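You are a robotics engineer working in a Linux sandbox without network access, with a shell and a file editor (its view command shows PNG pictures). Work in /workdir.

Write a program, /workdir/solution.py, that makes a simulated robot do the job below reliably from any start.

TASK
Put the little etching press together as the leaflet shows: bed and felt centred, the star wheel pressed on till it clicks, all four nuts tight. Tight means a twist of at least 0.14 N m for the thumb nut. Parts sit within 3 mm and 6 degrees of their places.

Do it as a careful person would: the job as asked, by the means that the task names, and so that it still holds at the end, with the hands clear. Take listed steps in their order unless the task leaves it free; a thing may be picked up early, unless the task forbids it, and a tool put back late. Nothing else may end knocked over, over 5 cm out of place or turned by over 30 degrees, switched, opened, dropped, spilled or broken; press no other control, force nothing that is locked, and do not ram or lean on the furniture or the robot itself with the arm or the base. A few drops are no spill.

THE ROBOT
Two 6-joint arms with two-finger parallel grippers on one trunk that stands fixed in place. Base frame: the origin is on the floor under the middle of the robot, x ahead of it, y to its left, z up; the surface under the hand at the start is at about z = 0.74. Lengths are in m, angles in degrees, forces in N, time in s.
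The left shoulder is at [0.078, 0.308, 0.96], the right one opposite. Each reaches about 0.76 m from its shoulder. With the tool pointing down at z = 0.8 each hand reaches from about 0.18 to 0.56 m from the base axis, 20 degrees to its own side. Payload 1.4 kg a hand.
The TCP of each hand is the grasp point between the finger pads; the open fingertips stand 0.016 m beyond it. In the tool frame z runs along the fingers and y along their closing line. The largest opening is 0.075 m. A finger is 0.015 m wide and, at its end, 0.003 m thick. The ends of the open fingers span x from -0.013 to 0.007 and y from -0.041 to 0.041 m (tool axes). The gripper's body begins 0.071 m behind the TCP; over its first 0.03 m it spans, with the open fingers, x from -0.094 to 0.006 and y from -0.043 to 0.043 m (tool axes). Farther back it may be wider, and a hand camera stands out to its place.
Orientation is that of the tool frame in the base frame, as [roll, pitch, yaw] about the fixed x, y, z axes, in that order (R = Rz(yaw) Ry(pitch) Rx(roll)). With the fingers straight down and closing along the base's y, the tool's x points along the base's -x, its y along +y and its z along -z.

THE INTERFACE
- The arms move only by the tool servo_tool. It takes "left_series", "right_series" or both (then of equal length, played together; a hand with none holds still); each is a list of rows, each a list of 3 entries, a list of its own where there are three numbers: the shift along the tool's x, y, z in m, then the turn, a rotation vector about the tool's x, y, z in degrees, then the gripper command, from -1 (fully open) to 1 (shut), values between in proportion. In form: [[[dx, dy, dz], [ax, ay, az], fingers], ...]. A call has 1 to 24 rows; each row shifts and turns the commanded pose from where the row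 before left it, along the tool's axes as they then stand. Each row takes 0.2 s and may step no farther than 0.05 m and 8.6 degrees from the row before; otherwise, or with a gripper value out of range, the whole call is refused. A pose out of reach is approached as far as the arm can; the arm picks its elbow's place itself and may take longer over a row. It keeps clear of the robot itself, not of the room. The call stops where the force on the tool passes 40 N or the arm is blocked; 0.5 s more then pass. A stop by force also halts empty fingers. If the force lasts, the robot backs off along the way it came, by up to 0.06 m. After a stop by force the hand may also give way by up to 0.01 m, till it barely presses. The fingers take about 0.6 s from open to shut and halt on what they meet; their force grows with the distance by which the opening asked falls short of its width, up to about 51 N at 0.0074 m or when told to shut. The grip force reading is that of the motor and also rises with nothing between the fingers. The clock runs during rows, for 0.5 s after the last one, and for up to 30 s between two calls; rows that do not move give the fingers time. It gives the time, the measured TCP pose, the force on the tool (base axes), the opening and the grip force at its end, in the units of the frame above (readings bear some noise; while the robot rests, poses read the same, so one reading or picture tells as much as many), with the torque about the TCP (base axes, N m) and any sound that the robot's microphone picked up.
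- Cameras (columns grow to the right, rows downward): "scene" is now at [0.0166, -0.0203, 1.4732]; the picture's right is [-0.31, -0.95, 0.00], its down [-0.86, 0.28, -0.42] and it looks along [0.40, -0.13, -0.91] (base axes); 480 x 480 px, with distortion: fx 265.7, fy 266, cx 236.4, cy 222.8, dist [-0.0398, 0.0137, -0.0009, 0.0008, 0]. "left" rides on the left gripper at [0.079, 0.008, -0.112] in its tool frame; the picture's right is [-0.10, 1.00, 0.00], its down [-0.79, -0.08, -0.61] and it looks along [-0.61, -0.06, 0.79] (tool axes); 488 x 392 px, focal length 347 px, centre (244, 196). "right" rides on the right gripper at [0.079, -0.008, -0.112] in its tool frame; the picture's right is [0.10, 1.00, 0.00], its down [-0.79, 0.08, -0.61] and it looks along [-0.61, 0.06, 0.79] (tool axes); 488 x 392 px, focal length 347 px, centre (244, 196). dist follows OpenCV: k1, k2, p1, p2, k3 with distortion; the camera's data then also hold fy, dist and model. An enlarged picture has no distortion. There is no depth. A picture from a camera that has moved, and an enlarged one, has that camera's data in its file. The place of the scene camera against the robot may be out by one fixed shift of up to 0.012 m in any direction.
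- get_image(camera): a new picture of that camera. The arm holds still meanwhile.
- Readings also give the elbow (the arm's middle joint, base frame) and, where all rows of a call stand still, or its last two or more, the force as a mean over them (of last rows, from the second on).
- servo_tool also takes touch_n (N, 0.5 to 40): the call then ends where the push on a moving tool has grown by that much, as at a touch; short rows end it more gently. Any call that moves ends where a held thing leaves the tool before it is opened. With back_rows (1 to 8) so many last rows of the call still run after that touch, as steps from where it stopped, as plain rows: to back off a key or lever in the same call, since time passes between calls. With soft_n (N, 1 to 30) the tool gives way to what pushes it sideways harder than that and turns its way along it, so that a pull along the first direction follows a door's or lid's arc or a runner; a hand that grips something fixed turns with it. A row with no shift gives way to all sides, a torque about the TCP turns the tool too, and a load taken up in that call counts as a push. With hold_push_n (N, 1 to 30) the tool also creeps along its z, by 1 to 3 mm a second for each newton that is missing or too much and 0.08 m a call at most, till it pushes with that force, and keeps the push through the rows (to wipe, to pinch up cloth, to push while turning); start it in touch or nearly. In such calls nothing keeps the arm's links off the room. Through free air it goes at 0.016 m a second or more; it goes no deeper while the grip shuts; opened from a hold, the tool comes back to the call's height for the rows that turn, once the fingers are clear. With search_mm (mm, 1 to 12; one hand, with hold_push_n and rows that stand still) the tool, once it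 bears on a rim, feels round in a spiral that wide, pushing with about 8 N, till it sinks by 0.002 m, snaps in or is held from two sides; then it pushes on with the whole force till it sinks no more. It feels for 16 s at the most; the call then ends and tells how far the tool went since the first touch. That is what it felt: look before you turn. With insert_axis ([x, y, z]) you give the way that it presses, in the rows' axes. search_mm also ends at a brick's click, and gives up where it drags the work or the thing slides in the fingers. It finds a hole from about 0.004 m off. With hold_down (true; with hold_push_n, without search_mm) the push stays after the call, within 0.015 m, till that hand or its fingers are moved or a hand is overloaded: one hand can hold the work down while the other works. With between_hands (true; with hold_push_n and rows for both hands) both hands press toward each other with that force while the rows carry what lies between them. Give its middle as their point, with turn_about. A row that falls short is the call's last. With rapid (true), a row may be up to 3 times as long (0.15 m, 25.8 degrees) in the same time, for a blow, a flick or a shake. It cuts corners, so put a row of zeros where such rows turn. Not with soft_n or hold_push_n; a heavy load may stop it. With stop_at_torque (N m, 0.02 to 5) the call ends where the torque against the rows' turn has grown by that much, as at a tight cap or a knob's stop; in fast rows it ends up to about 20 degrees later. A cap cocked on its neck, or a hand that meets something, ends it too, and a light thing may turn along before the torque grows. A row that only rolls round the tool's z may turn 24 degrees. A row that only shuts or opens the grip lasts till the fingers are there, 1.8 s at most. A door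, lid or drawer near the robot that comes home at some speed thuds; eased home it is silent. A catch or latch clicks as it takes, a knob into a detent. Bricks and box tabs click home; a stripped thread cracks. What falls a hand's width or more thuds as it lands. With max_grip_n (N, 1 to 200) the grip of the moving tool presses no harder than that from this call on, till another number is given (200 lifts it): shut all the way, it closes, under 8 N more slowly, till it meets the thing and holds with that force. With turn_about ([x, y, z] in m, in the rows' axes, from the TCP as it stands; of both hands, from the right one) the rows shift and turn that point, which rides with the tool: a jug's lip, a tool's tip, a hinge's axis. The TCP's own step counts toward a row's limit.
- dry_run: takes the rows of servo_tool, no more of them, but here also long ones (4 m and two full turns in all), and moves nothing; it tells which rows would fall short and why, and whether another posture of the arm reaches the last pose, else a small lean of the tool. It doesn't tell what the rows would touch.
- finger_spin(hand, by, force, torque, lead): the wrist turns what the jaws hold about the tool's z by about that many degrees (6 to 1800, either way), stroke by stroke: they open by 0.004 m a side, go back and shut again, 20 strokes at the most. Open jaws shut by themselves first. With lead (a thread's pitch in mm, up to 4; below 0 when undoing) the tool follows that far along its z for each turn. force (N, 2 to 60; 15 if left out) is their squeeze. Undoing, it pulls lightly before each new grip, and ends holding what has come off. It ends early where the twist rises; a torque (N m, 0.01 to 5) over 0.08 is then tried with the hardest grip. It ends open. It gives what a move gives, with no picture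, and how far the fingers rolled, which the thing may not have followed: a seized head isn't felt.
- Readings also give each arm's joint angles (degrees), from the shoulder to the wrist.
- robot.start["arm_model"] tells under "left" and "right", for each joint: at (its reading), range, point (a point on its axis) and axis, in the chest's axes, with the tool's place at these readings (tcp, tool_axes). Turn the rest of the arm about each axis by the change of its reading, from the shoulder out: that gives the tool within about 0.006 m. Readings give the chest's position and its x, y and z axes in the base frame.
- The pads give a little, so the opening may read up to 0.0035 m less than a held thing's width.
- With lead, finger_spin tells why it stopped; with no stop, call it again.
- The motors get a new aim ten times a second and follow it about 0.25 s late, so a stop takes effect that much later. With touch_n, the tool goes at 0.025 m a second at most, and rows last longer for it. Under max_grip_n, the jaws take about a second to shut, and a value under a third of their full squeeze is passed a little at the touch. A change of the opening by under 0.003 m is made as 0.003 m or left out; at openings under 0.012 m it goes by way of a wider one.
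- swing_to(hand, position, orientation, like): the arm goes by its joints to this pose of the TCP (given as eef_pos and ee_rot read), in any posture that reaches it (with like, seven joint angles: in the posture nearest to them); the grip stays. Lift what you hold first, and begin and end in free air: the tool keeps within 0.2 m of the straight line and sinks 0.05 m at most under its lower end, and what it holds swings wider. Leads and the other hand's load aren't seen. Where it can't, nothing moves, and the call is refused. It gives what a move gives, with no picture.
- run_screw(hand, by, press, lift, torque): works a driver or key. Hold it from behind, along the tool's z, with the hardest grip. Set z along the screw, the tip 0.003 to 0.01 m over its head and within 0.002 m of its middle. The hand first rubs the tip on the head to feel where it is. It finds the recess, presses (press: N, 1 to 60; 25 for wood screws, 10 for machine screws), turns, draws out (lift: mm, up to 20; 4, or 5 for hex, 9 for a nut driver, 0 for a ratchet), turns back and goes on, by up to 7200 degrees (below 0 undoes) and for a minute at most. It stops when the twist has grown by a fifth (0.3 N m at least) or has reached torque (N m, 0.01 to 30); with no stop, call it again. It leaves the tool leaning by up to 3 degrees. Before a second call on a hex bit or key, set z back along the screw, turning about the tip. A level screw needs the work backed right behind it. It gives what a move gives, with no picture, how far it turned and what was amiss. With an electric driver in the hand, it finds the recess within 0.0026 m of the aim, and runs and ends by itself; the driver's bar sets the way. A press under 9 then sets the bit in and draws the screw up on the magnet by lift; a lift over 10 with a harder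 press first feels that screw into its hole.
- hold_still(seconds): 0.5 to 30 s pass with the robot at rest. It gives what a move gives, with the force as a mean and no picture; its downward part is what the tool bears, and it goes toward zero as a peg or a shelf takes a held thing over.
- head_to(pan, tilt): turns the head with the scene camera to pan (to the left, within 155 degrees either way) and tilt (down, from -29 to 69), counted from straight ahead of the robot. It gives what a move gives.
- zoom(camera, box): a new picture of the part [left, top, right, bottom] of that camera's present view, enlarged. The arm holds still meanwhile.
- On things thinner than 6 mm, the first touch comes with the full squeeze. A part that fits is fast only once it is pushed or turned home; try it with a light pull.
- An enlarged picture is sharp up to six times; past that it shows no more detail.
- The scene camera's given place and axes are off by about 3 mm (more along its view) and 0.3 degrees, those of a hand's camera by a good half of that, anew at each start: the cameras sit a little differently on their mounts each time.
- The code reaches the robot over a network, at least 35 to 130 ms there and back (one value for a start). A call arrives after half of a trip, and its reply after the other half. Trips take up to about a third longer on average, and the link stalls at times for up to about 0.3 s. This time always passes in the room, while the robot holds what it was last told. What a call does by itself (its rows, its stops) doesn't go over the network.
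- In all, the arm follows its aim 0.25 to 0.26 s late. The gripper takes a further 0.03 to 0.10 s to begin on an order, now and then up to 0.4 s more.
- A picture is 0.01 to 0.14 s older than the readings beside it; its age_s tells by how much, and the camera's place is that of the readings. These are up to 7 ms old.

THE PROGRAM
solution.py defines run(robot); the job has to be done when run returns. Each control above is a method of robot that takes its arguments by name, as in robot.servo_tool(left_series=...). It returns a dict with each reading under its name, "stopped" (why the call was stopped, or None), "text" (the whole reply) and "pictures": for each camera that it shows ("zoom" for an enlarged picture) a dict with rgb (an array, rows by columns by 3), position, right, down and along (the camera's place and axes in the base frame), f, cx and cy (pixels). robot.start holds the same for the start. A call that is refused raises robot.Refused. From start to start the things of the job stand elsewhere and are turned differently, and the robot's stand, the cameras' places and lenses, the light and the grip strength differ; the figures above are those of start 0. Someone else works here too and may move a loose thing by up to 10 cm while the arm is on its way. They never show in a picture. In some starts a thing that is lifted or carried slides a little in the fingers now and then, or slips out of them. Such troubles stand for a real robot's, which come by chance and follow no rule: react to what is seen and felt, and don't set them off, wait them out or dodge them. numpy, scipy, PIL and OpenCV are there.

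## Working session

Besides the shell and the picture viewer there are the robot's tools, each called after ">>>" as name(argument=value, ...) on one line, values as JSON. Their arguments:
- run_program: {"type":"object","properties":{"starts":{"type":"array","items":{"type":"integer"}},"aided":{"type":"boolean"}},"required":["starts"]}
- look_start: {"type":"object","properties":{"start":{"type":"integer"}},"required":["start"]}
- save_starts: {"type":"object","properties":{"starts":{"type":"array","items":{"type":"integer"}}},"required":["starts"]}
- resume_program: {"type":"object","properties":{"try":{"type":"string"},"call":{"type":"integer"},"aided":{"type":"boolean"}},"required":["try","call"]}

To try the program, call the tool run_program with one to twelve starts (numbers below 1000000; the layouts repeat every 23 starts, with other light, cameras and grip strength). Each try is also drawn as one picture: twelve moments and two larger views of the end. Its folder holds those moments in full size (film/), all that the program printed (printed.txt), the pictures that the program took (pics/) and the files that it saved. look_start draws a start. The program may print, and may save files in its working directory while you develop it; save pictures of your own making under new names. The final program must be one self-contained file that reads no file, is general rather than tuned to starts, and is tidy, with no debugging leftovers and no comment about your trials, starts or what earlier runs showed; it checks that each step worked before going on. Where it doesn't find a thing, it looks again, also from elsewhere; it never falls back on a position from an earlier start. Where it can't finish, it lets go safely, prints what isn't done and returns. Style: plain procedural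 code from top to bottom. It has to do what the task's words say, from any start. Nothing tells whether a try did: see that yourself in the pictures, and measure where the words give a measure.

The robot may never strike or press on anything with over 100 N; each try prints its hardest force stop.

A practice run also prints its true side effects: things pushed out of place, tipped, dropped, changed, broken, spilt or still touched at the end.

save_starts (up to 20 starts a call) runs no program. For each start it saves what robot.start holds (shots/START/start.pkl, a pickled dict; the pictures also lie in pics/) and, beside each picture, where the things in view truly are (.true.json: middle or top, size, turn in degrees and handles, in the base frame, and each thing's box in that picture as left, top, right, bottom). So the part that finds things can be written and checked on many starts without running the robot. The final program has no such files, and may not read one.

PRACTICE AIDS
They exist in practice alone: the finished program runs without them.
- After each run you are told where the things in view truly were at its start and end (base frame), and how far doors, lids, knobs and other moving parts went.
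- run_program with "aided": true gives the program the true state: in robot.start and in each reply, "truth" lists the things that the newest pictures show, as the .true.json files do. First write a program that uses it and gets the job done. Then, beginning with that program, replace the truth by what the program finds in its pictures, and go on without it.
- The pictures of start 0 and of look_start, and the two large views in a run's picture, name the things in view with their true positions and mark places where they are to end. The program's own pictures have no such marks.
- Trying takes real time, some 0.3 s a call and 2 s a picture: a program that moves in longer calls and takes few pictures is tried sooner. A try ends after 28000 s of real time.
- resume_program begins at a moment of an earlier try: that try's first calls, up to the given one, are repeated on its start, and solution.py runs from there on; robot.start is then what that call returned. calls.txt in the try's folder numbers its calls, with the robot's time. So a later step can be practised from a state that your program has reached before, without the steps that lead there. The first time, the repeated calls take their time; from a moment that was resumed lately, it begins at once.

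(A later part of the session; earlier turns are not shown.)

```bash
cd /workdir; cat src/30*.py src/40*.py src/50*.py
```

```text
# ---------------------------------------------------------------- the arms' geometry

SHOULDER = np.array([60, 300, 960.])
UPPER_ARM, FOREARM, WRIST, HAND = 264, np.array([-60, 0, 245.]), 74, np.array([44, 0, 166.2])
STRAIGHT = np.arctan2(-FOREARM[0], FOREARM[2]) / RAD
LOWEST = np.array([-100, -88, STRAIGHT, -88, -88, -118])
HIGHEST = np.array([100, 118, 170, 88, 88, 118])
JOINT_AXES = np.array([Z, Y, Y, Y, X, Z])

# The torque (N m) of each joint's motor for each degree by which the joint trails its aim.
STIFFNESS = np.array([4.5, 5, 5, 0.18, 0.18, 0.18])


def links(arm, u):
    """The frames of the six joints and of the tool for joint angles u."""
    offsets = [SHOULDER * [1, arm.side, 1], 20 * X, UPPER_ARM * Z, FOREARM, WRIST * Z, 0 * Z]
    T, frames = np.eye(4), []
    for j, offset in enumerate(offsets):
        T = T @ shift(offset) @ turn(JOINT_AXES[j], u[..., j])
        frames.append(T)
    return frames + [T @ shift(HAND)]


def forward(arm, u):
    return links(arm, u)[-1]


def solve(arm, T):
    """The joint angles for tool poses; the elbow's angle falls below STRAIGHT where the pose is too far."""
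    w = spot(T, -HAND) - SHOULDER * [1, arm.side, 1]
    heading = np.arctan2(w[..., 1], w[..., 0]) / RAD
    M = turn(Z, -heading) @ T
    pitch = np.arctan2(M[..., 0, 2], M[..., 2, 2])
    out = np.hypot(w[..., 0], w[..., 1]) - 20 - WRIST * np.sin(pitch)
    up = w[..., 2] - WRIST * np.cos(pitch)
    forearm = norm(FOREARM)
    cosine = (out ** 2 + up ** 2 - UPPER_ARM ** 2 - forearm ** 2) / (2 * UPPER_ARM * forearm)
    bend = np.arccos(np.clip(cosine, -1, 1))
    shoulder = (np.arctan2(out, up) - np.arctan2(forearm * np.sin(bend), UPPER_ARM + forearm * np.cos(bend))) / RAD
    elbow = STRAIGHT + bend / RAD - 100 * np.maximum(cosine - 1, 0)
    return np.stack([heading, shoulder, elbow, (pitch / RAD - shoulder - elbow + 180) % 360 - 180,
                     np.arcsin(np.clip(-M[..., 1, 2], -1, 1)) / RAD, np.arctan2(M[..., 1, 0], M[..., 1, 1]) / RAD], -1)


def gravity_load(arm, u):
    """Roughly the torque (N m) that the arm's own weight puts on each joint."""
    frames = links(arm, u)
    at = [spot(T) for T in frames]
    weights = [(1, 12, (at[1] + at[2]) / 2), (2, 9, (at[2] + at[3]) / 2), (3, 4.5, spot(frames[3], [-40, 0, 52])),
               (4, 4, at[4]), (5, 6.5, spot(frames[6], [-44, 0, -90]))]
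    torques = [sum((np.cross(centre - at[j], -weight * Z) * (frames[j][..., :3, :3] @ JOINT_AXES[j])).sum(-1)
                   for link, weight, centre in weights if link >= j) for j in range(6)]
    return np.stack(torques, -1) / 1000


LIMBS = [(1, make_shape([rod([0, 0, -60], [0, 0, UPPER_ARM + 30], 48)], 50)),
         (2, make_shape([rod([-50, 0, -20], FOREARM + 30 * Z, 48)], 50)),
         (3, make_shape([rod([-25, 0, -30], [-25, 0, WRIST + 25], 52)], 50))]


def limbs(arm, u):
    """The shapes of the upper arm, forearm and wrist, with their poses."""
    frames = links(arm, u)
    return [(shape, frames[j]) for j, shape in LIMBS]


# ---------------------------------------------------------------- what is known, and how well

world = Record(robot=None, cov=np.zeros((0, 0)), bodies=[], parts=[], fixtures=[], boards=[], arms=[], scene=None,
               base=None, table=None, racks=[], bumps=[], clicked=False)

USUAL_LOAD = np.array([0, 9, 5, 0.4, 0, 0])
PLAY = np.array([0.17, 0.06, 0.04, 0.05, 0.1, 0.08])
WANDER = np.array([0.05, 0.07, 0.07, 0.1, 0.1, 0.1])


def claim(sigmas):
    """Add unknowns with these standard deviations to the filter and return their indices."""
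    count = len(world.cov)
    world.cov = np.pad(world.cov, (0, len(sigmas)))
    world.cov[count:, count:] = np.diag(np.square(sigmas))
    return slice(count, count + len(sigmas))


def six(mm, degrees):
    """Standard deviations of a pose; each argument is one number, or a pair for level and upright."""
    return np.concatenate([np.broadcast_to(v, 2)[[0, 0, 1]] for v in (mm, degrees)]).astype(float)


def add_body(T, sigmas, on=None, **more):
    """A rigid body with pose T in the frame of what it is on: an arm, another body or (None) the room."""
    body = Record(T=T, on=on, slot=claim(sigmas), **more)
    world.bodies.append(body)
    return body


def is_arm(thing):
    return hasattr(thing, 'side')


def error_terms(arm, u, play):
    """A joint is off by a constant, by its sag, by its play and by a wandering rest: the four factors."""
    return np.stack([1 + 0 * u, gravity_load(arm, u) - USUAL_LOAD, play + 0 * u, 1 + 0 * u], axis=-2)


def joint_error(arm, u, play=0):
    return (error_terms(arm, u, play) * arm.error).sum(-2)


def true_joints(arm):
    return arm.read + joint_error(arm, arm.read, arm.play)


def where(thing):
    """The pose of a body, or of an arm's tool, in the room."""
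    if thing is None:
        return np.eye(4)
    return thing.tool if is_arm(thing) else where(thing.on) @ thing.T


def both(R):
    return np.kron(np.eye(2), R[:3, :3])


def lever(offset):
    """How a point at an offset shifts and turns with a nudge."""
    L = np.eye(6)
    L[:3, 3:] = np.cross(np.eye(3), offset).T * RAD
    return L


def sway(thing, point):
    """How a point riding on a thing shifts and turns with each unknown of the filter."""
    J = np.zeros((6, len(world.cov)))
    if thing is None:
        return J
    if is_arm(thing):
        frames = links(thing, true_joints(thing))
        axes = [T[:3, :3] @ axis for T, axis in zip(frames, JOINT_AXES)]
        screws = np.array([np.r_[np.cross(a, point - spot(T)) * RAD, a] for T, a in zip(frames, axes)]).T
        J[:, thing.slot] = np.hstack([screws * term for term in error_terms(thing, thing.read, thing.play)])
        return J
    J[:, thing.slot] = lever(point - spot(where(thing))) @ both(where(thing.on))
    return J + sway(thing.on, point)


def absorb(H, information, pull):
    """Kalman update with a measurement of H @ unknowns, given by its information matrix and vector."""
    cross = world.cov @ H.T
    gain = cross @ np.linalg.inv(np.eye(len(H)) + information @ H @ cross)
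    change = gain @ pull
    world.cov = world.cov - gain @ information @ cross.T
    world.cov = (world.cov + world.cov.T) / 2
    for body in world.bodies:
        body.T = nudge(body.T, change[body.slot])
    for arm in world.arms:
        arm.error += change[arm.slot].reshape(4, 6)
        arm.tool = forward(arm, true_joints(arm))


def spread(body, sigmas):
    """The covariance of a body's pose if it shifts, and turns about its middle or the fingers, by sigmas."""
    pivot = PINCH if is_arm(body.on) else spot(body.T, (body.shape.low + body.shape.high) / 2)
    L = lever(spot(body.T) - pivot) * sigmas
    return L @ L.T


def assume(body, T, sigmas):
    """Take it as measured that a body has the pose T on what it is on."""
    information = np.linalg.inv(spread(body, sigmas))
    absorb(np.eye(len(world.cov))[body.slot], information, information @ between(body.T, T))


def loosen(body, sigmas):
    """Allow for the body having moved."""
    world.cov[body.slot, body.slot] += spread(body, sigmas)


def unsettle(arm):
    """Allow for the joints having given way, unread, to a new load."""
    rest = slice(arm.slot.stop - 6, arm.slot.stop)
    world.cov[rest, rest] += np.diag(WANDER ** 2)


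def attach(body, holder):
    """From now on the body rides on holder."""
    T = where(body)
    F = both(where(holder)).T @ (sway(body, spot(T)) - sway(holder, spot(T)))
    rows = F @ world.cov
    rows[:, body.slot] = rows @ F.T
    world.cov[body.slot, :], world.cov[:, body.slot] = rows, rows.T
    body.T, body.on = inverse(where(holder)) @ T, holder


def restart(body, T, sigmas, holder=None):
    """Forget where a body was, and begin anew from a pose in the room."""
    world.cov[body.slot, :] = world.cov[:, body.slot] = 0
    body.T, body.on = inverse(where(holder)) @ T, holder
    loosen(body, sigmas)


def note_joints(arm, u):
    """Follow the arm to new joint readings."""
    change = u - arm.read
    play = np.clip(arm.play + change / PLAY, -1, 1)
    keep = np.exp(-np.abs(change).max() / 25)
    rest = slice(arm.slot.stop - 6, arm.slot.stop)
    world.cov[rest, :] *= keep
    world.cov[:, rest] *= keep
    world.cov[rest, rest] += np.diag((1 - keep ** 2) * WANDER ** 2 + (0.15 * PLAY * (play - arm.play)) ** 2)
    arm.error[3] *= keep
    arm.read, arm.play = u, play
    arm.tool = forward(arm, true_joints(arm))


def tool_reading(reply, arm):
    T = shift(np.array(reply[arm.name + '_eef_pos']) * 1000)
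    T[:3, :3] = Rotation.from_euler('xyz', reply[arm.name + '_ee_rot'], degrees=True).as_matrix()
    return T


def camera_reading(picture):
    U, _, V = np.linalg.svd(np.c_[picture['right'], picture['down'], picture['along']])
    return frame(np.array(picture['position']) * 1000, *(U @ V).T)


def add_camera(name, picture, T, sigmas, on=None):
    height, width = picture['rgb'].shape[:2]
    return add_body(T, sigmas, on, name=name, given=T, size=np.array([width, height]), f=picture['f'],
                    centre=np.array([picture['cx'], picture['cy']]), barrel=picture.get('dist', [0, 0])[:2])


def wake(robot):
    """Set up the arms and cameras from the first readings."""
    world.robot = robot
    pictures = robot.start['pictures']
    world.scene = add_camera('scene', pictures['scene'], camera_reading(pictures['scene']), six(7, 0.4))
    for name, side in (('left', 1), ('right', -1)):
        sigmas = np.r_[2, 2.5, 2, 3, 1.5, 2.5, 0, 0.25, 0.25, 0.3, 0.3, 0.3, 0.04 + 0 * PLAY, WANDER]
        arm = Record(name=name, side=side, slot=claim(sigmas), error=np.zeros((4, 6)), play=np.zeros(6), load=None,
                     opening=robot.start[name + '_opening'] * 1000, fingers=-1.0, force=np.zeros(3))
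        arm.error[2] = -PLAY
        arm.aim = tool_reading(robot.start, arm)
        arm.read = solve(arm, arm.aim)
        arm.tool = arm.aim
        arm.camera = add_camera(name, pictures[name], inverse(arm.aim) @ camera_reading(pictures[name]),
                                six(1.5, 0.25), arm)
        world.arms.append(arm)


# ---------------------------------------------------------------- fitting models to pictures

NOTHING = Record(score=0.0, amount=0.0, surprise=0.0)


def pixels(view, points):
    """Where points given in the camera's frame lie in a view."""
    return points[..., :2] / np.maximum(points[..., 2:], 1) * view.f + view.centre


def make_view(camera, rgb, f, centre):
    return Record(camera=camera, rgb=rgb, f=f, centre=np.array(centre), size=np.array(rgb.shape[1::-1]),
                  smooth=cv2.GaussianBlur(rgb.astype(np.float32), (0, 0), 0.8))


def zoom(camera, low, high, most=6):
    """An enlarged view of at least this box of the camera's picture."""
    share = np.clip(((high - low) / camera.size).max(), 1 / most, 1)
    half = camera.size * share / 2
    middle = np.clip((low + high) / 2, half, camera.size - half)
    box_ = np.r_[middle - half, middle + half].clip(0, np.tile(camera.size, 2))
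    picture = world.robot.zoom(camera=camera.name, box=box_.tolist())['pictures']['zoom']
    if camera.on is not None:
        note_joints(camera.on, solve(camera.on, camera_reading(picture) @ inverse(camera.given)))
    return make_view(camera, picture['rgb'], picture['f'], (picture['cx'], picture['cy']))


def plain_pixels(camera, points):
    """Where points of the room lie in a camera's own picture, with the lens's distortion."""
    seen = apply(inverse(where(camera)), points)
    flat = (seen[:, :2] / np.maximum(seen[:, 2:], 1)).clip(-1.2, 1.2)
    r2 = (flat ** 2).sum(1, keepdims=True)
    return flat * (1 + camera.barrel[0] * r2 + camera.barrel[1] * r2 ** 2) * camera.f + camera.centre


def zoom_on(camera, points, margin=8.0):
    """An enlarged view of points of the room, with a margin in mm around them."""
    uv = plain_pixels(camera, points)
    pad = margin * camera.f / norm(points - spot(where(camera))).min()
    return zoom(camera, (uv.min(0) - pad).clip(0, camera.size), (uv.max(0) + pad).clip(0, camera.size),
                6 if camera.on is None else 4)


def screens(part, view):
    """All that may hide a part from a camera: shapes, their poses and how much to shrink them by."""
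    things = [(board.shape, where(board), 2.5) for board in world.boards]
    things += [(body.shape, where(body), 0.12) for body in world.parts if body is not part and body.found]
    things += [(gripper_shape(round(arm.opening), arm is not view.camera.on), arm.tool, -0.6) for arm in world.arms]
    return things + [(limb, T, 0) for arm in world.arms for limb, T in limbs(arm, true_joints(arm))]


def in_sight(points, eye, things):
    """Which points of the room none of the things hides from eye."""
    clear = np.ones(len(points), bool)
    if not len(points):
        return clear
    middle = points.mean(0)
    spread, way = norm(points - middle).max(), unit(middle - eye)
    for shape, T, slack in things:
        centre = spot(T, (shape.low + shape.high) / 2) - eye
        off = norm(centre - way * np.clip(centre @ way, 0, norm(middle - eye)))
        if off < spread + norm(shape.high - shape.low) / 2 and clear.any():
            back = inverse(T)
            clear[clear] = ~hidden(shape, apply(back, points[clear]), spot(back, eye), slack)
    return clear


def edge_samples(shape, T, view, C, things):
    """The visible edge points of a shape at T from a camera at C, with their pixels, normals and weights."""
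    eye = spot(inverse(T), spot(C))
    points, tangents = outline(shape, eye)
    M = inverse(C) @ T
    seen = apply(M, points)
    uv = pixels(view, seen)
    keep = np.flatnonzero((seen[:, 2] > 20) & ((uv > 3) & (uv < view.size - 4)).all(1))
    keep = keep[~hidden(shape, points[keep], eye)]
    keep = keep[in_sight(apply(T, points[keep]), spot(C), things)]
    way = (pixels(view, apply(M, points[keep] + 0.1 * tangents[keep])) - uv[keep]) * 10
    return Record(points=points[keep], uv=uv[keep], normals=unit(way)[:, ::-1] * [-1, 1],
                  weights=np.minimum(1, norm(way) * shape.step / 3))


def edge_slopes(samples, T, view, C):
    """How far each sample moves along its normal for a nudge of the shape."""
    room = apply(T, samples.points)
    seen = apply(inverse(C), room)
    slope = np.c_[samples.normals, -(samples.normals * seen[:, :2]).sum(1) / seen[:, 2]] * view.f / seen[:, 2:]
    slope = slope @ C[:3, :3].T
    return np.c_[slope, np.cross(room - spot(T), slope) * RAD], pixels(view, seen)


def nearby_edges(view, samples, reach):
    """The four strongest edges of the picture along each sample's normal: their offsets and strengths (0 to 1)."""
    steps = np.arange(-reach - 2, reach + 3, dtype=np.float32)
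    profile = 0
    for aside in (-1.5, 0, 1.5):
        start = samples.uv - 0.5 + samples.normals[:, ::-1] * [aside, -aside]
        grid = (start[:, None] + samples.normals[:, None] * steps[:, None]).astype(np.float32)
        profile = profile + cv2.remap(view.smooth, grid, None, cv2.INTER_LINEAR, borderMode=cv2.BORDER_REPLICATE)
    slope = norm(profile[:, 2:] - profile[:, :-2]) / 6
    a, b, c = slope[:, :-2], slope[:, 1:-1], slope[:, 2:]
    peaks = np.where((b > a) & (b >= c), b, 0)
    offsets = (steps[2:-2] + 0.5 * (a - c) / np.minimum(a - 2 * b + c, -1e-6)) * (peaks > 0)
    best = np.argsort(-peaks, axis=1)[:, :4]
    peaks = np.take_along_axis(peaks, best, 1)
    return np.take_along_axis(offsets, best, 1), peaks ** 2 / (peaks ** 2 + 4.0 ** 2)


def likely_shifts(view, samples, reach, count):
    """The shifts (pixels) within reach at which the samples lie best on edges of their own direction."""
    low = (samples.uv.min(0) - reach - 4).clip(0).astype(int) // 2 * 2
    high = np.minimum(samples.uv.max(0) + reach + 4, view.size).astype(int) // 2 * 2
    small = cv2.resize(view.smooth[low[1]:high[1], low[0]:high[0]], None, fx=0.5, fy=0.5, interpolation=cv2.INTER_AREA)
    gx, gy = cv2.Sobel(small, -1, 1, 0) / 8, cv2.Sobel(small, -1, 0, 1) / 8
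    r = int(reach / 2)
    bins = np.round(np.arctan2(samples.normals[:, 1], samples.normals[:, 0]) / np.pi * 8).astype(int) % 8
    cells = np.round((samples.uv - low) / 2 - 0.5).astype(int)
    votes = np.zeros((2 * r + 1, 2 * r + 1), np.float32)
    for b in np.unique(bins):
        c, s = np.cos(b * np.pi / 8), np.sin(b * np.pi / 8)
        head_on, aside = ((gx * c + gy * s) ** 2).sum(2), ((gy * c - gx * s) ** 2).sum(2)
        match = cv2.GaussianBlur((head_on / (head_on + 4 * aside + 25)).astype(np.float32), (0, 0), 1)
        match = cv2.copyMakeBorder(match, r, r + 2, r, r + 2, cv2.BORDER_CONSTANT, value=0.1)
        for (u, v), weight in zip(cells[bins == b], samples.weights[bins == b]):
            votes += weight * match[v:v + 2 * r + 1, u:u + 2 * r + 1]
    peaks = np.argwhere(votes == cv2.dilate(votes, np.ones((5, 5), np.uint8)))
    return (peaks[np.argsort(-votes[tuple(peaks.T)])[:count], ::-1] - r) * 2.0


def settle(shape, T, step, view, C, things, prior, doubt):
    """Refine the nudge that lays a shape on the picture's edges, from about doubt pixels off."""
    stages = [(20, (8, 6, 4, 3)), (10, (3, 2.5, 2, 1.5)), (5, (1.5, 1, 1, 0.8))]
    for reach, widths in stages[0 if doubt > 3.5 else 1:]:
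        samples = edge_samples(shape, nudge(T, step), view, C, things)
        if samples.weights.sum() < 8:
            return NOTHING
        offsets, strengths = nearby_edges(view, samples, reach)
        for width in np.repeat(widths, 2):
            J, uv = edge_slopes(samples, nudge(T, step), view, C)
            misses = offsets - ((uv - samples.uv) * samples.normals).sum(1, keepdims=True)
            shares = strengths * np.exp(-0.5 * (misses / width) ** 2)
            shares /= shares.sum(1, keepdims=True) + 0.15
            information = J.T @ (J * (shares.sum(1) * samples.weights / width ** 2)[:, None])
            pull = J.T @ ((shares * misses).sum(1) * samples.weights / width ** 2) + information @ step
            step = np.linalg.solve(information + prior, pull)
    amount = samples.weights.sum()
    return Record(score=shares.sum(1) @ samples.weights / amount, amount=amount, step=step, information=information,
                  pull=pull, surprise=np.sqrt(step @ prior @ step), T=nudge(T, step))


def fit(shape, T, cov, view, things, tries=3):
    """The best fit of a shape expected at T with the covariance cov; its score runs from 0 to about 0.85."""
    C = where(view.camera)
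    samples = edge_samples(shape, T, view, C, things)
    if samples.weights.sum() < 8:
        return NOTHING
    cov = cov + 1e-4 * np.eye(6)
    prior = np.linalg.inv(cov)
    J = edge_slopes(samples, T, view, C)[0]
    doubt = np.sqrt(np.percentile(((J @ cov) * J).sum(1), 90))
    starts = [np.zeros(6)]
    if doubt > 3.5:
        shifts = likely_shifts(view, samples, min(3 * doubt, 150), tries)
        starts = [np.linalg.solve(J.T @ J / 100 + prior, J.T @ (samples.normals @ s) / 100) for s in shifts]
    fits = [settle(shape, T, step, view, C, things, prior, doubt) for step in starts]
    return max(fits, key=lambda found: found.score and found.score - 0.002 * found.surprise ** 2)


def relative_sway(thing, camera, point):
    return sway(thing, point) - sway(camera, point)


def fit_error(part, view, rough=0.0):
    """The covariance of what even the best fit of a part gets wrong; it is largest along the line of sight."""
    way = spot(where(part), (part.shape.low + part.shape.high) / 2) - spot(where(view.camera))
    blur = 0.08 + 0.0005 * norm(way)
    cov = np.diag(six(blur + 4 * rough, 0.1 + 25 * blur / part.shape.radius + rough) ** 2)
    cov[:3, :3] += np.outer(way, way) * ((0.006 if view.camera.on else 0.025) + 1.2 * blur / part.shape.radius) ** 2
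    return cov


def learn(part, view, found):
    """Update the filter with a fit; say whether the change was small enough to be taken at its word."""
    rough = 0.1 * max(norm(found.step[3:]), norm(found.step[:3]) / 5) * (view.camera.on is not None)
    rough *= rough > 0.2
    damp = np.linalg.inv(np.eye(6) + found.information @ fit_error(part, view, rough))
    absorb(relative_sway(part, view.camera, spot(where(part))), damp @ found.information, damp @ found.pull)
    return not rough


def try_fit(part, view, extra=np.zeros(6)):
    """Fit a part where it is expected, with extra standard deviations allowed for its pose."""
    T = where(part)
    H = relative_sway(part, view.camera, spot(T))
    R = both(where(part.on))
    cov = H @ world.cov @ H.T + R @ spread(part, extra) @ R.T + fit_error(part, view) / 2
    return fit(part.shape, T, cov, view, screens(part, view))


def slack_of(part):
    """How much a part may have moved unnoticed."""
    if part.on is None and part is world.base:
        return six((5, 0.01), (0.01, 4))
    return six(3, 8) if is_arm(part.on) else six((6, 1.5), (2, 8)) if part.on is None else six(2.5, 4)


def sight(part, view, least=0.5):
    """Fit a part to a view and, if it is there or has moved just a little, learn from it."""
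    found = try_fit(part, view)
    in_other_hand = is_arm(part.on) and part.on is not view.camera.on
    if found.amount > 45 and not in_other_hand and (found.score < 0.74 or found.surprise > 3.5):
        slack = slack_of(part)
        moved = try_fit(part, view, slack)
        if moved.score > max(least + 0.08, found.score + (0.05 if found.surprise < 3.5 else -0.01)):
            loosen(part, slack)
            found = moved
    part.last = found
    if found.score < least or found.surprise > (6 if found.amount > 45 else 3) or found.amount < 25:
        return False
    for _ in range(2):
        if found.score < least or learn(part, view, found):
            break
        found = try_fit(part, view)
    return True


def look(camera, parts, points=None, margin=8.0):
    """Take an enlarged picture of some parts (or of the points given) and return those that were seen in it."""
    if points is None:
        points = np.concatenate([apply(where(part), part.shape.corners) for part in parts])
    H = relative_sway(parts[0], camera, points.mean(0))
    view = zoom_on(camera, points, margin + 2 * np.sqrt(np.diag(H @ world.cov @ H.T)[:3].max()))
    world.view = view
    return [part for part in parts if sight(part, view)]
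```

```bash
cd /workdir; cat src/75*.py src/85*.py
```

```text
# ---------------------------------------------------------------- taking and letting go

SQUEEZE = dict(felt=6, nut=25)


def lifted(T, height):
    return shift(height * Z) @ T


def use(arm):
    """Get the other arm out of the way."""
    if not other(arm).load:
        park(other(arm))


def hover_above(arm, tool, opening):
    """The lowest pose over a pose of the tool in which it, and what it holds, keeps well clear of everything."""
    poses, things = lifted(tool, np.arange(20, 176, 5)[:, None]), obstacles(arm)
    room = clearance(gripper_shape(round(opening)), poses, things, 12)
    if arm.load:
        room = np.minimum(room, clearance(arm.load.shape, poses @ arm.load.T, things, 12))
    return poses[np.where(leeway(arm, poses) > 1, room, -99).argmax()]


def opening_for(arm, tool, width):
    """How wide to open at a pose of the tool, so as to be about as far from the part as from what is next to it."""
    openings = np.minimum(width + np.array([6, 8, 11, 14, 18]), WIDEST).round().astype(int)
    things = obstacles(arm)
    rooms = [min(apart(gripper_shape(w), tool[None], shape, T, 9)[0] for shape, T in things) for w in openings]
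    return openings[np.argmax(rooms)]


def note_bump(pick):
    """Remember where the fingertips were when a grasp failed."""
    world.bumps += list(fingertips(pick.arm.tool, pick.span).reshape(2, 2, 3).mean(0))


def reach_for(part, pick):
    """Bring the open fingers round a part; False if it is not where it was expected."""
    arm, planned = pick.arm, where(part)

    def target():
        return (where(part) if part is world.base else nearest_twin(part.kind, where(part), planned)) @ pick.hold

    use(arm)
    opening = opening_for(arm, target(), pick.span)
    set_fingers(arm, opening)
    travel(arm, hover_above(arm, target(), opening))
    if part is not world.base:
        loosen(part, six((2, 1), (1, 2)))
    if not look(arm.camera, [part]):
        part.found = False
        return False
    if not alike(part.kind, where(part), planned, 14, 12) or leeway(arm, target()) < 0:
        return False
    poses = shift(np.arange(8, spot(arm.tool)[2] - spot(target())[2] + 9, 2.)[:, None] * Z) @ target()
    room = clearance(gripper_shape(round(pick.width - 4)), poses, [(part.shape, where(part))], 5)
    over = 8 + 2 * (np.flatnonzero(room < 4).max(initial=-1) + 1)
    run_up = plan_run_up(arm, target(), Z)
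    slide(arm, lifted(target(), over + 14))
    arrive(arm, lifted(target(), over + 4), run_up)
    look(arm.camera, [part])
    for _ in range(3):
        if arrive(arm, lifted(target(), over - 2), run_up) < 1:
            break
    blocked = slide(arm, target(), 3, touch_n=4)
    if blocked and spot(arm.tool)[2] - spot(target())[2] > 3:
        note_bump(pick)
        slide(arm, lifted(arm.tool, over))
        loosen(part, six((3, 1), (2, 5)))
        return False
    if not blocked:
        steer(arm, target(), 1.8, 1)
    pick.closing = (target() @ inverse(pick.hold) @ pick.square)[:3, 1]
    pick.middle = spot(target() @ inverse(pick.hold) @ pick.square, PINCH)
    return True


def grip(part, pick):
    """Take hold of a part; False if that did not work."""
    arm = pick.arm
    if not reach_for(part, pick):
        return False
    opening = arm.opening
    set_fingers(arm, 0, max_grip_n=SQUEEZE.get(part.kind, 200))
    if not -7 < arm.opening - pick.width < 3:
        note_bump(pick)
        set_fingers(arm, opening)
        slide(arm, hover_above(arm, arm.tool, opening))
        loosen(part, six((5, 1), (3, 10)))
        return False
    attach(part, arm)
    arm.load, arm.width, arm.gripped = part, pick.width, arm.opening
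    if part is not world.base:
        middle = spot(inverse(arm.tool), pick.middle)
        part.T = shift(middle * [1, 0, 1]) @ turn(swing(arm.tool[:3, :3].T @ pick.closing, Y)) @ shift(-middle) @ part.T
    loosen(part, np.array([0.8, 1.2, 0.8, 2, 2, 2]))
    return True


def let_go(arm, onto, spare=8):
    """Open the fingers a little; the part stays on the base or (None) in the room."""
    part, arm.load = arm.load, None
    attach(part, onto)
    loosen(part, six(1.5, 2))
    set_fingers(arm, min(arm.width + spare, WIDEST))


def withdraw(arm):
    """Take a hand up until it is well clear; empty fingers first go back along themselves where that is freer."""
    steps = np.arange(3, 31, 3)[:, None]
    up, back = (room_along(arm, solve(arm, shift(steps * way) @ arm.tool), 3, False).min() for way in (Z, -arm.tool[:3, 2]))
    if back > up + 1 and not arm.load:
        slide(arm, arm.tool @ shift(-25 * Z), 8)
    slide(arm, hover_above(arm, lifted(arm.tool, 10), arm.opening), 6 if arm.load else 8)


def take(part, pick):
    """Grip a part, lift it and see how it sits in the fingers; False if that did not work."""
    if not grip(part, pick):
        return False
    withdraw(pick.arm)
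    unsettle(pick.arm)
    look(pick.arm.camera, [part])
    return True


def put_down(arm, T):
    """Set the load down on the table or a board, at about the pose T."""
    part = arm.load
    travel(arm, lifted(T, 25) @ inverse(part.T))
    look(arm.camera, [part])
    T = nearest_twin(part.kind, T, where(part))
    slide(arm, lifted(T, 8) @ inverse(part.T))
    slide(arm, lifted(arm.tool, -18), 3, touch_n=3)
    let_go(arm, None)
    withdraw(arm)
    restart(part, lying(part.kind, where(part))[0], six((4, 2), (2, 6)))
    part.found = bool(look(arm.camera, [part]))


def shunned_by_base():
    """The room round the base, as shapes and poses, in which nothing is to be put down."""
    return [(make_shape([box(-135, 135, -125, 85, 0, 150)], 50), where(world.base))]


def set_aside(part, shunned, B):
    """Try to move a loose part to a free place from which it can best be taken to the base at B; False if there is no way."""
    places = free_places(part, shunned)
    onward = onward_costs(part, places, B)
    for pick in detour_picks(part, places, onward)[:8]:
        if place_plan(pick.arm, part, pick.square, pick.width, places, onward):
            if take(part, pick):
                put_away(pick.arm, places, onward)
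            return True
    return False


def put_away(arm, places, onward):
    plan = place_plan(arm, arm.load, inverse(arm.load.T), arm.width, places, onward)
    if not plan:
        raise Trouble(f'no place for the {arm.load.kind}')
    put_down(arm, plan.T)


def stow(arm):
    """Put the load down where it can best be taken up again."""
    places = free_places(arm.load, shunned_by_base())
    put_away(arm, places, onward_costs(arm.load, places, where(world.base)))


def loose_parts():
    return [part for part in world.parts[1:] if part.found and part.on is None]


def take_costs(part, places):
    """The cost of reaching a part at each of the places, whatever lies around it."""
    index = np.arange(len(grasps(part.kind).costs))
    return np.min([lying_costs(arm, part.kind, places, index).min(1) for arm in world.arms], axis=0)


def hooks(part):
    """Ways to swing an end of a long, flat part nearer with the shut fingers behind it, in the part's frame."""
    T, half, found = where(part), part.shape.high, []
    up = np.sign(T[2, 2])
    depth = min(6.5, spot(T)[2] + half[2] - ground(spot(T)[None])[0] - 1.5)
    others = [(neighbour.shape, where(neighbour)) for neighbour in world.parts if neighbour.found and neighbour is not part]
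    for end, side, angle in itertools.product(SIGNS, SIGNS, (15, 25, 35, 45)):
        pivot = shift(-0.55 * end * half[0] * X)
        swings = pivot @ turn(Z, -end * side * np.linspace(0, angle, angle // 2)) @ inverse(pivot)
        after = T @ swings[-1:]
        nearer = spot(T)[0] - spot(after[0])[0]
        cost = min(onward_costs(part, after, where(world.base))[0], 20 + take_costs(part, after)[0]) + angle / 8 - nearer / 20
        cost += sum((4 - apart(part.shape, T @ swings, shape, A, 4)).max() / 2 for shape, A in others)
        for arm, lean in itertools.product(world.arms, range(10, 51, 10)):
            tip = [end * (half[0] - 14), side * (half[1] + 2.5 + depth * np.tan(lean * RAD)), up * (half[2] - depth)]
            tools = swings @ shift(tip) @ turn(X, 90 - 90 * up) @ pointing(90 * side * up, lean) @ shift([-7, 0, -16])
            reach = reach_cost(arm, T @ tools, [25 * Z]).max()
            if nearer > 0 and reach < np.inf and clearance(gripper_shape(0), T @ tools[::2], obstacles(arm, [part])).min() > 1:
                found.append(Record(arm=arm, tools=tools, swing=swings[-1], cost=cost + reach + lean / 20))
    return found


def draw_nearer(part):
    """Try to swing a flat part that is out of reach toward the robot; False if there is no way."""
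    far = part.kind in RAISED and take_costs(part, where(part)[None])[0] > 4
    hook = min(hooks(part) if far else [], key=lambda hook: hook.cost, default=None)
    if hook is None:
        return False
    arm, planned = hook.arm, where(part)
    use(arm)
    set_fingers(arm, 0, max_grip_n=15)
    travel(arm, lifted(planned @ hook.tools[0], 25))
    for height in (14, 8):
        loosen(part, six((2, 1), (1, 2)))
        part.found = bool(look(arm.camera, [part]))
        if not part.found or not alike(part.kind, where(part), planned, 14, 12):
            return True
        T = nearest_twin(part.kind, where(part), planned)
        steer(arm, lifted(T @ hook.tools[0], height))
    slide(arm, T @ hook.tools[0], 3, touch_n=3)
    follow(arm, T @ hook.tools[1:], touch_n=10)
    withdraw(arm)
    restart(part, T @ hook.swing, six(10, 10))
    part.found = False
    return True


def get_at(part, shunned, B):
    """Set a part aside; if it cannot be taken, first draw it nearer or take away what lies next to it."""
    def distance(neighbour):
        return apart(neighbour.shape, where(neighbour)[None], part.shape, where(part), 70)[0]

    if set_aside(part, shunned, B) or draw_nearer(part):
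        return
    around = (make_shape([rod(-60 * Z, 60 * Z, part.shape.radius + 60)], 50), shift(spot(where(part))))
    for neighbour in sorted(loose_parts(), key=distance):
        if neighbour is not part and distance(neighbour) < 70 and set_aside(neighbour, shunned + [around], B):
            return
    part.found = False
    raise Trouble(f'no way to take the {part.kind}')


# ---------------------------------------------------------------- bringing parts to their seats

def seat_miss(part, seat):
    """The step from where a part is to its seat, in the base's axes."""
    T = inverse(where(world.base)) @ where(part)
    miss = between(nearest_twin(part.kind, T, seat), seat)
    if part.kind in ROLLERS + ('nut', 'wheel'):
        miss[5 if part.kind == 'nut' else 4] = 0
    return miss


def height_over(part, seat):
    return -seat_miss(part, seat)[:3] @ way_out(part.kind)


def off_line(part, seat):
    """How far a part is to the side of the line along which it goes to its seat."""
    return norm(np.cross(seat_miss(part, seat)[:3], way_out(part.kind)))


def over_seat(arm, seat, height):
    """The pose of the tool that holds its load so far out from a seat."""
    return where(world.base) @ shift(height * way_out(arm.load.kind)) @ seat @ inverse(arm.load.T)


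def measure(part, seat, cameras):
    """Look at a part, its seat and the press around that; say whether the part was seen."""
    points = np.concatenate([apply(T, part.shape.corners) for T in (where(part), where(world.base) @ seat)])
    near = [other_part for other_part in mounted() if other_part is not part and other_part.kind in ('cheek', 'drive', 'bridge')]
    return any([part in look(camera, [world.base] + near + [part], points, 25) for camera in cameras])


def best_view(arm, part):
    """A free pose of the tool from which its camera sees most of a part."""
    points, views = apply(where(part), part.shape.probes), []
    for aside, pitch in itertools.product((0, -45, 45), (-20, 5, 30)):
        try:
            tool = vantage(arm, points.mean(0), 200 + part.shape.radius, aside, pitch)
        except Trouble:
            continue
        seen = in_sight(points, spot(tool @ arm.camera.T), [(shape, T, 0.5) for shape, T in obstacles(arm, [part])])
        views.append((seen.mean() - norm(spot(tool) - points.mean(0)) / 2000, tool))
    return max(views, key=lambda view: view[0])[1] if views else None


def second_look(arm, part, seat):
    """Have an empty hand look at a part and its seat from the side; say whether the part was seen."""
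    tool = best_view(arm, part)
    if tool is None:
        return False
    travel(arm, tool)
    seen = measure(part, seat, [arm.camera])
    park(arm)
    return seen


def line_up(arm, seat, run_up, aside):
    """Bring the load, by sight, to just outside the press on its line to a seat, or so far aside of that."""
    part, height = arm.load, ENTRY[arm.load.kind] + 3.5
    if not run_up.count:
        arrive(arm, over_seat(arm, seat, height + 6), run_up)
        measure(part, seat, [arm.camera, world.scene])
    for attempt in range(5):
        arrive(arm, over_seat(arm, aside @ seat, height), run_up)
        if not attempt:
            measure(part, seat, [arm.camera, world.scene])
        if off_line(part, aside @ seat) < 0.6 + 0.15 * attempt and abs(height_over(part, seat) - height) < 2.5:
            return


def push_in(arm, push, **options):
    """Push the load toward its seat with a force."""
    axis = arm.tool[:3, :3].T @ where(world.base)[:3, :3] @ -way_out(arm.load.kind)
    return servo([(arm, [arm.aim] * 10)], hold_push_n=push, insert_axis=axis.tolist(), **options)


def after_contact(arm, seat):
    """See how far out from its seat the load is, now that it may have been pushed about."""
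    unsettle(arm)
    loosen(arm.load, six(0.3, 0.5))
    measure(arm.load, seat, [arm.camera, world.scene])
    return height_over(arm.load, seat)


def lower(arm, plan, aside, searching):
    """Move the load on until it is near enough to its seat to be let go; False if it gets stuck."""
    entry, last = ENTRY[arm.load.kind], plan.drop or -2.5
    inside = max(entry - 13, last)
    stopped = slide(arm, over_seat(arm, aside @ plan.seat, inside), 1.6, touch_n=4)
    if not stopped and inside > last:
        stopped = slide(arm, over_seat(arm, plan.seat, last), 5, touch_n=12)
    reached = np.inf
    while (height := after_contact(arm, plan.seat)) > plan.drop + (2 if stopped else 3.5):
        if height > reached - 2:
            return False
        reached = height
        if stopped and height > entry - 5:
            if not searching:
                return False
            push_in(arm, 8, search_mm=7)
        stopped = slide(arm, over_seat(arm, plan.seat, last), 3, touch_n=6 if height > inside + 2 else 12)
    return True


def insert(arm, plan):
    """Bring the load into its seat."""
    part, entry, out = arm.load, ENTRY[arm.load.kind], way_out(arm.load.kind)
    travel(arm, over_seat(arm, plan.seat, entry + 18))
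    measure(part, plan.seat, [arm.camera])
    run_up = plan_run_up(arm, arm.tool, where(world.base)[:3, :3] @ out)
    asides = np.r_[np.zeros((3, 3)), circle(0 * Z, out, 1.3, 5)[0][[0, 2, 4, 1, 3]], np.zeros((2, 3))]
    for attempt, aside in enumerate(shift(asides)):
        if attempt in (2, 8):
            second_look(other(arm), part, plan.seat)
        line_up(arm, plan.seat, run_up, aside)
        if lower(arm, plan, aside, attempt > (0 if part.kind == 'wheel' else 7)):
            return
        slide(arm, over_seat(arm, plan.seat, entry + 10), 5)
        unsettle(arm)
        run_up.count = 0
    raise Trouble(f'the {part.kind} does not go in')


def sits(part, number):
    """Whether a part is in a seat; a nut or the wheel may still have some way to go on its rod."""
    seat = SEATS[part.kind][number]
    miss, height = seat_miss(part, seat), height_over(part, seat)
    deep = abs(height) < 2.5 or 0 < height < dict(nut=12, wheel=7).get(part.kind, 0)
    return deep and off_line(part, seat) < 2.2 and norm(miss[3:]) < dict(bridge=9, nut=9, wheel=6).get(part.kind, 4)


def release(arm, plan, number):
    """Let go of a part at its seat and check that it sits there."""
    part = arm.load
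    let_go(arm, world.base)
    withdraw(arm)
    if part.kind == 'nut':
        plan.seat = shift(height_over(part, plan.seat) * Z) @ plan.seat
    restart(part, where(world.base) @ plan.seat, six(1.5, 2), world.base)
    part.found = measure(part, plan.seat, [arm.camera, world.scene])
    if not part.found or not sits(part, number):
        part.found = second_look(arm, part, plan.seat)
    if not part.found or not sits(part, number):
        attach(part, None)
        raise Trouble(f'the {part.kind} does not sit right')
    part.seated, part.number = True, number


def fetch(loose, number):
    """Take one of some loose parts such that it can go to a seat; return the arm and the plan, or None for now."""
    options = [(pick, part) for part in loose for pick in direct_picks(part, number, where(part))[:4]]
    for pick, part in sorted(options, key=lambda option: option[0].cost):
        if seat_plan(pick.arm, part, number, pick.square, pick.width):
            if not take(part, pick):
                return None
            plan = seat_plan(pick.arm, part, number, inverse(part.T), pick.width)
            return (pick.arm, plan) if plan else stow(pick.arm)
    get_at(loose[0], shunned_by_base(), where(world.base))


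def advance(kind):
    """Do the next thing that brings a part of a kind nearer to its seat."""
    find_missing()
    loose = [part for part in loose_parts() if part.kind == kind]
    if not loose:
        for part in parts_of(kind):
            part.sought = False
        raise Trouble(f'a {kind} is not to be found')
    for part, number in itertools.product(loose, open_seats(kind)):
        if sits(part, number):
            attach(part, world.base)
            part.seated, part.number = True, number
            return
    strays = blockers(where(world.base)[None], kind == 'wheel')
    if strays and strays[0].kind != kind:
        return get_at(strays[0], shunned_by_base(), where(world.base))
    number = open_seats(kind)[0]
    fetched = fetch(strays[:1] or loose, number)
    if fetched:
        arm, plan = fetched
        insert(arm, plan)
        if kind == 'wheel':
            press_home(arm, plan.seat)
        if kind == 'nut':
            start_thread(arm)
        release(arm, plan, number)
```

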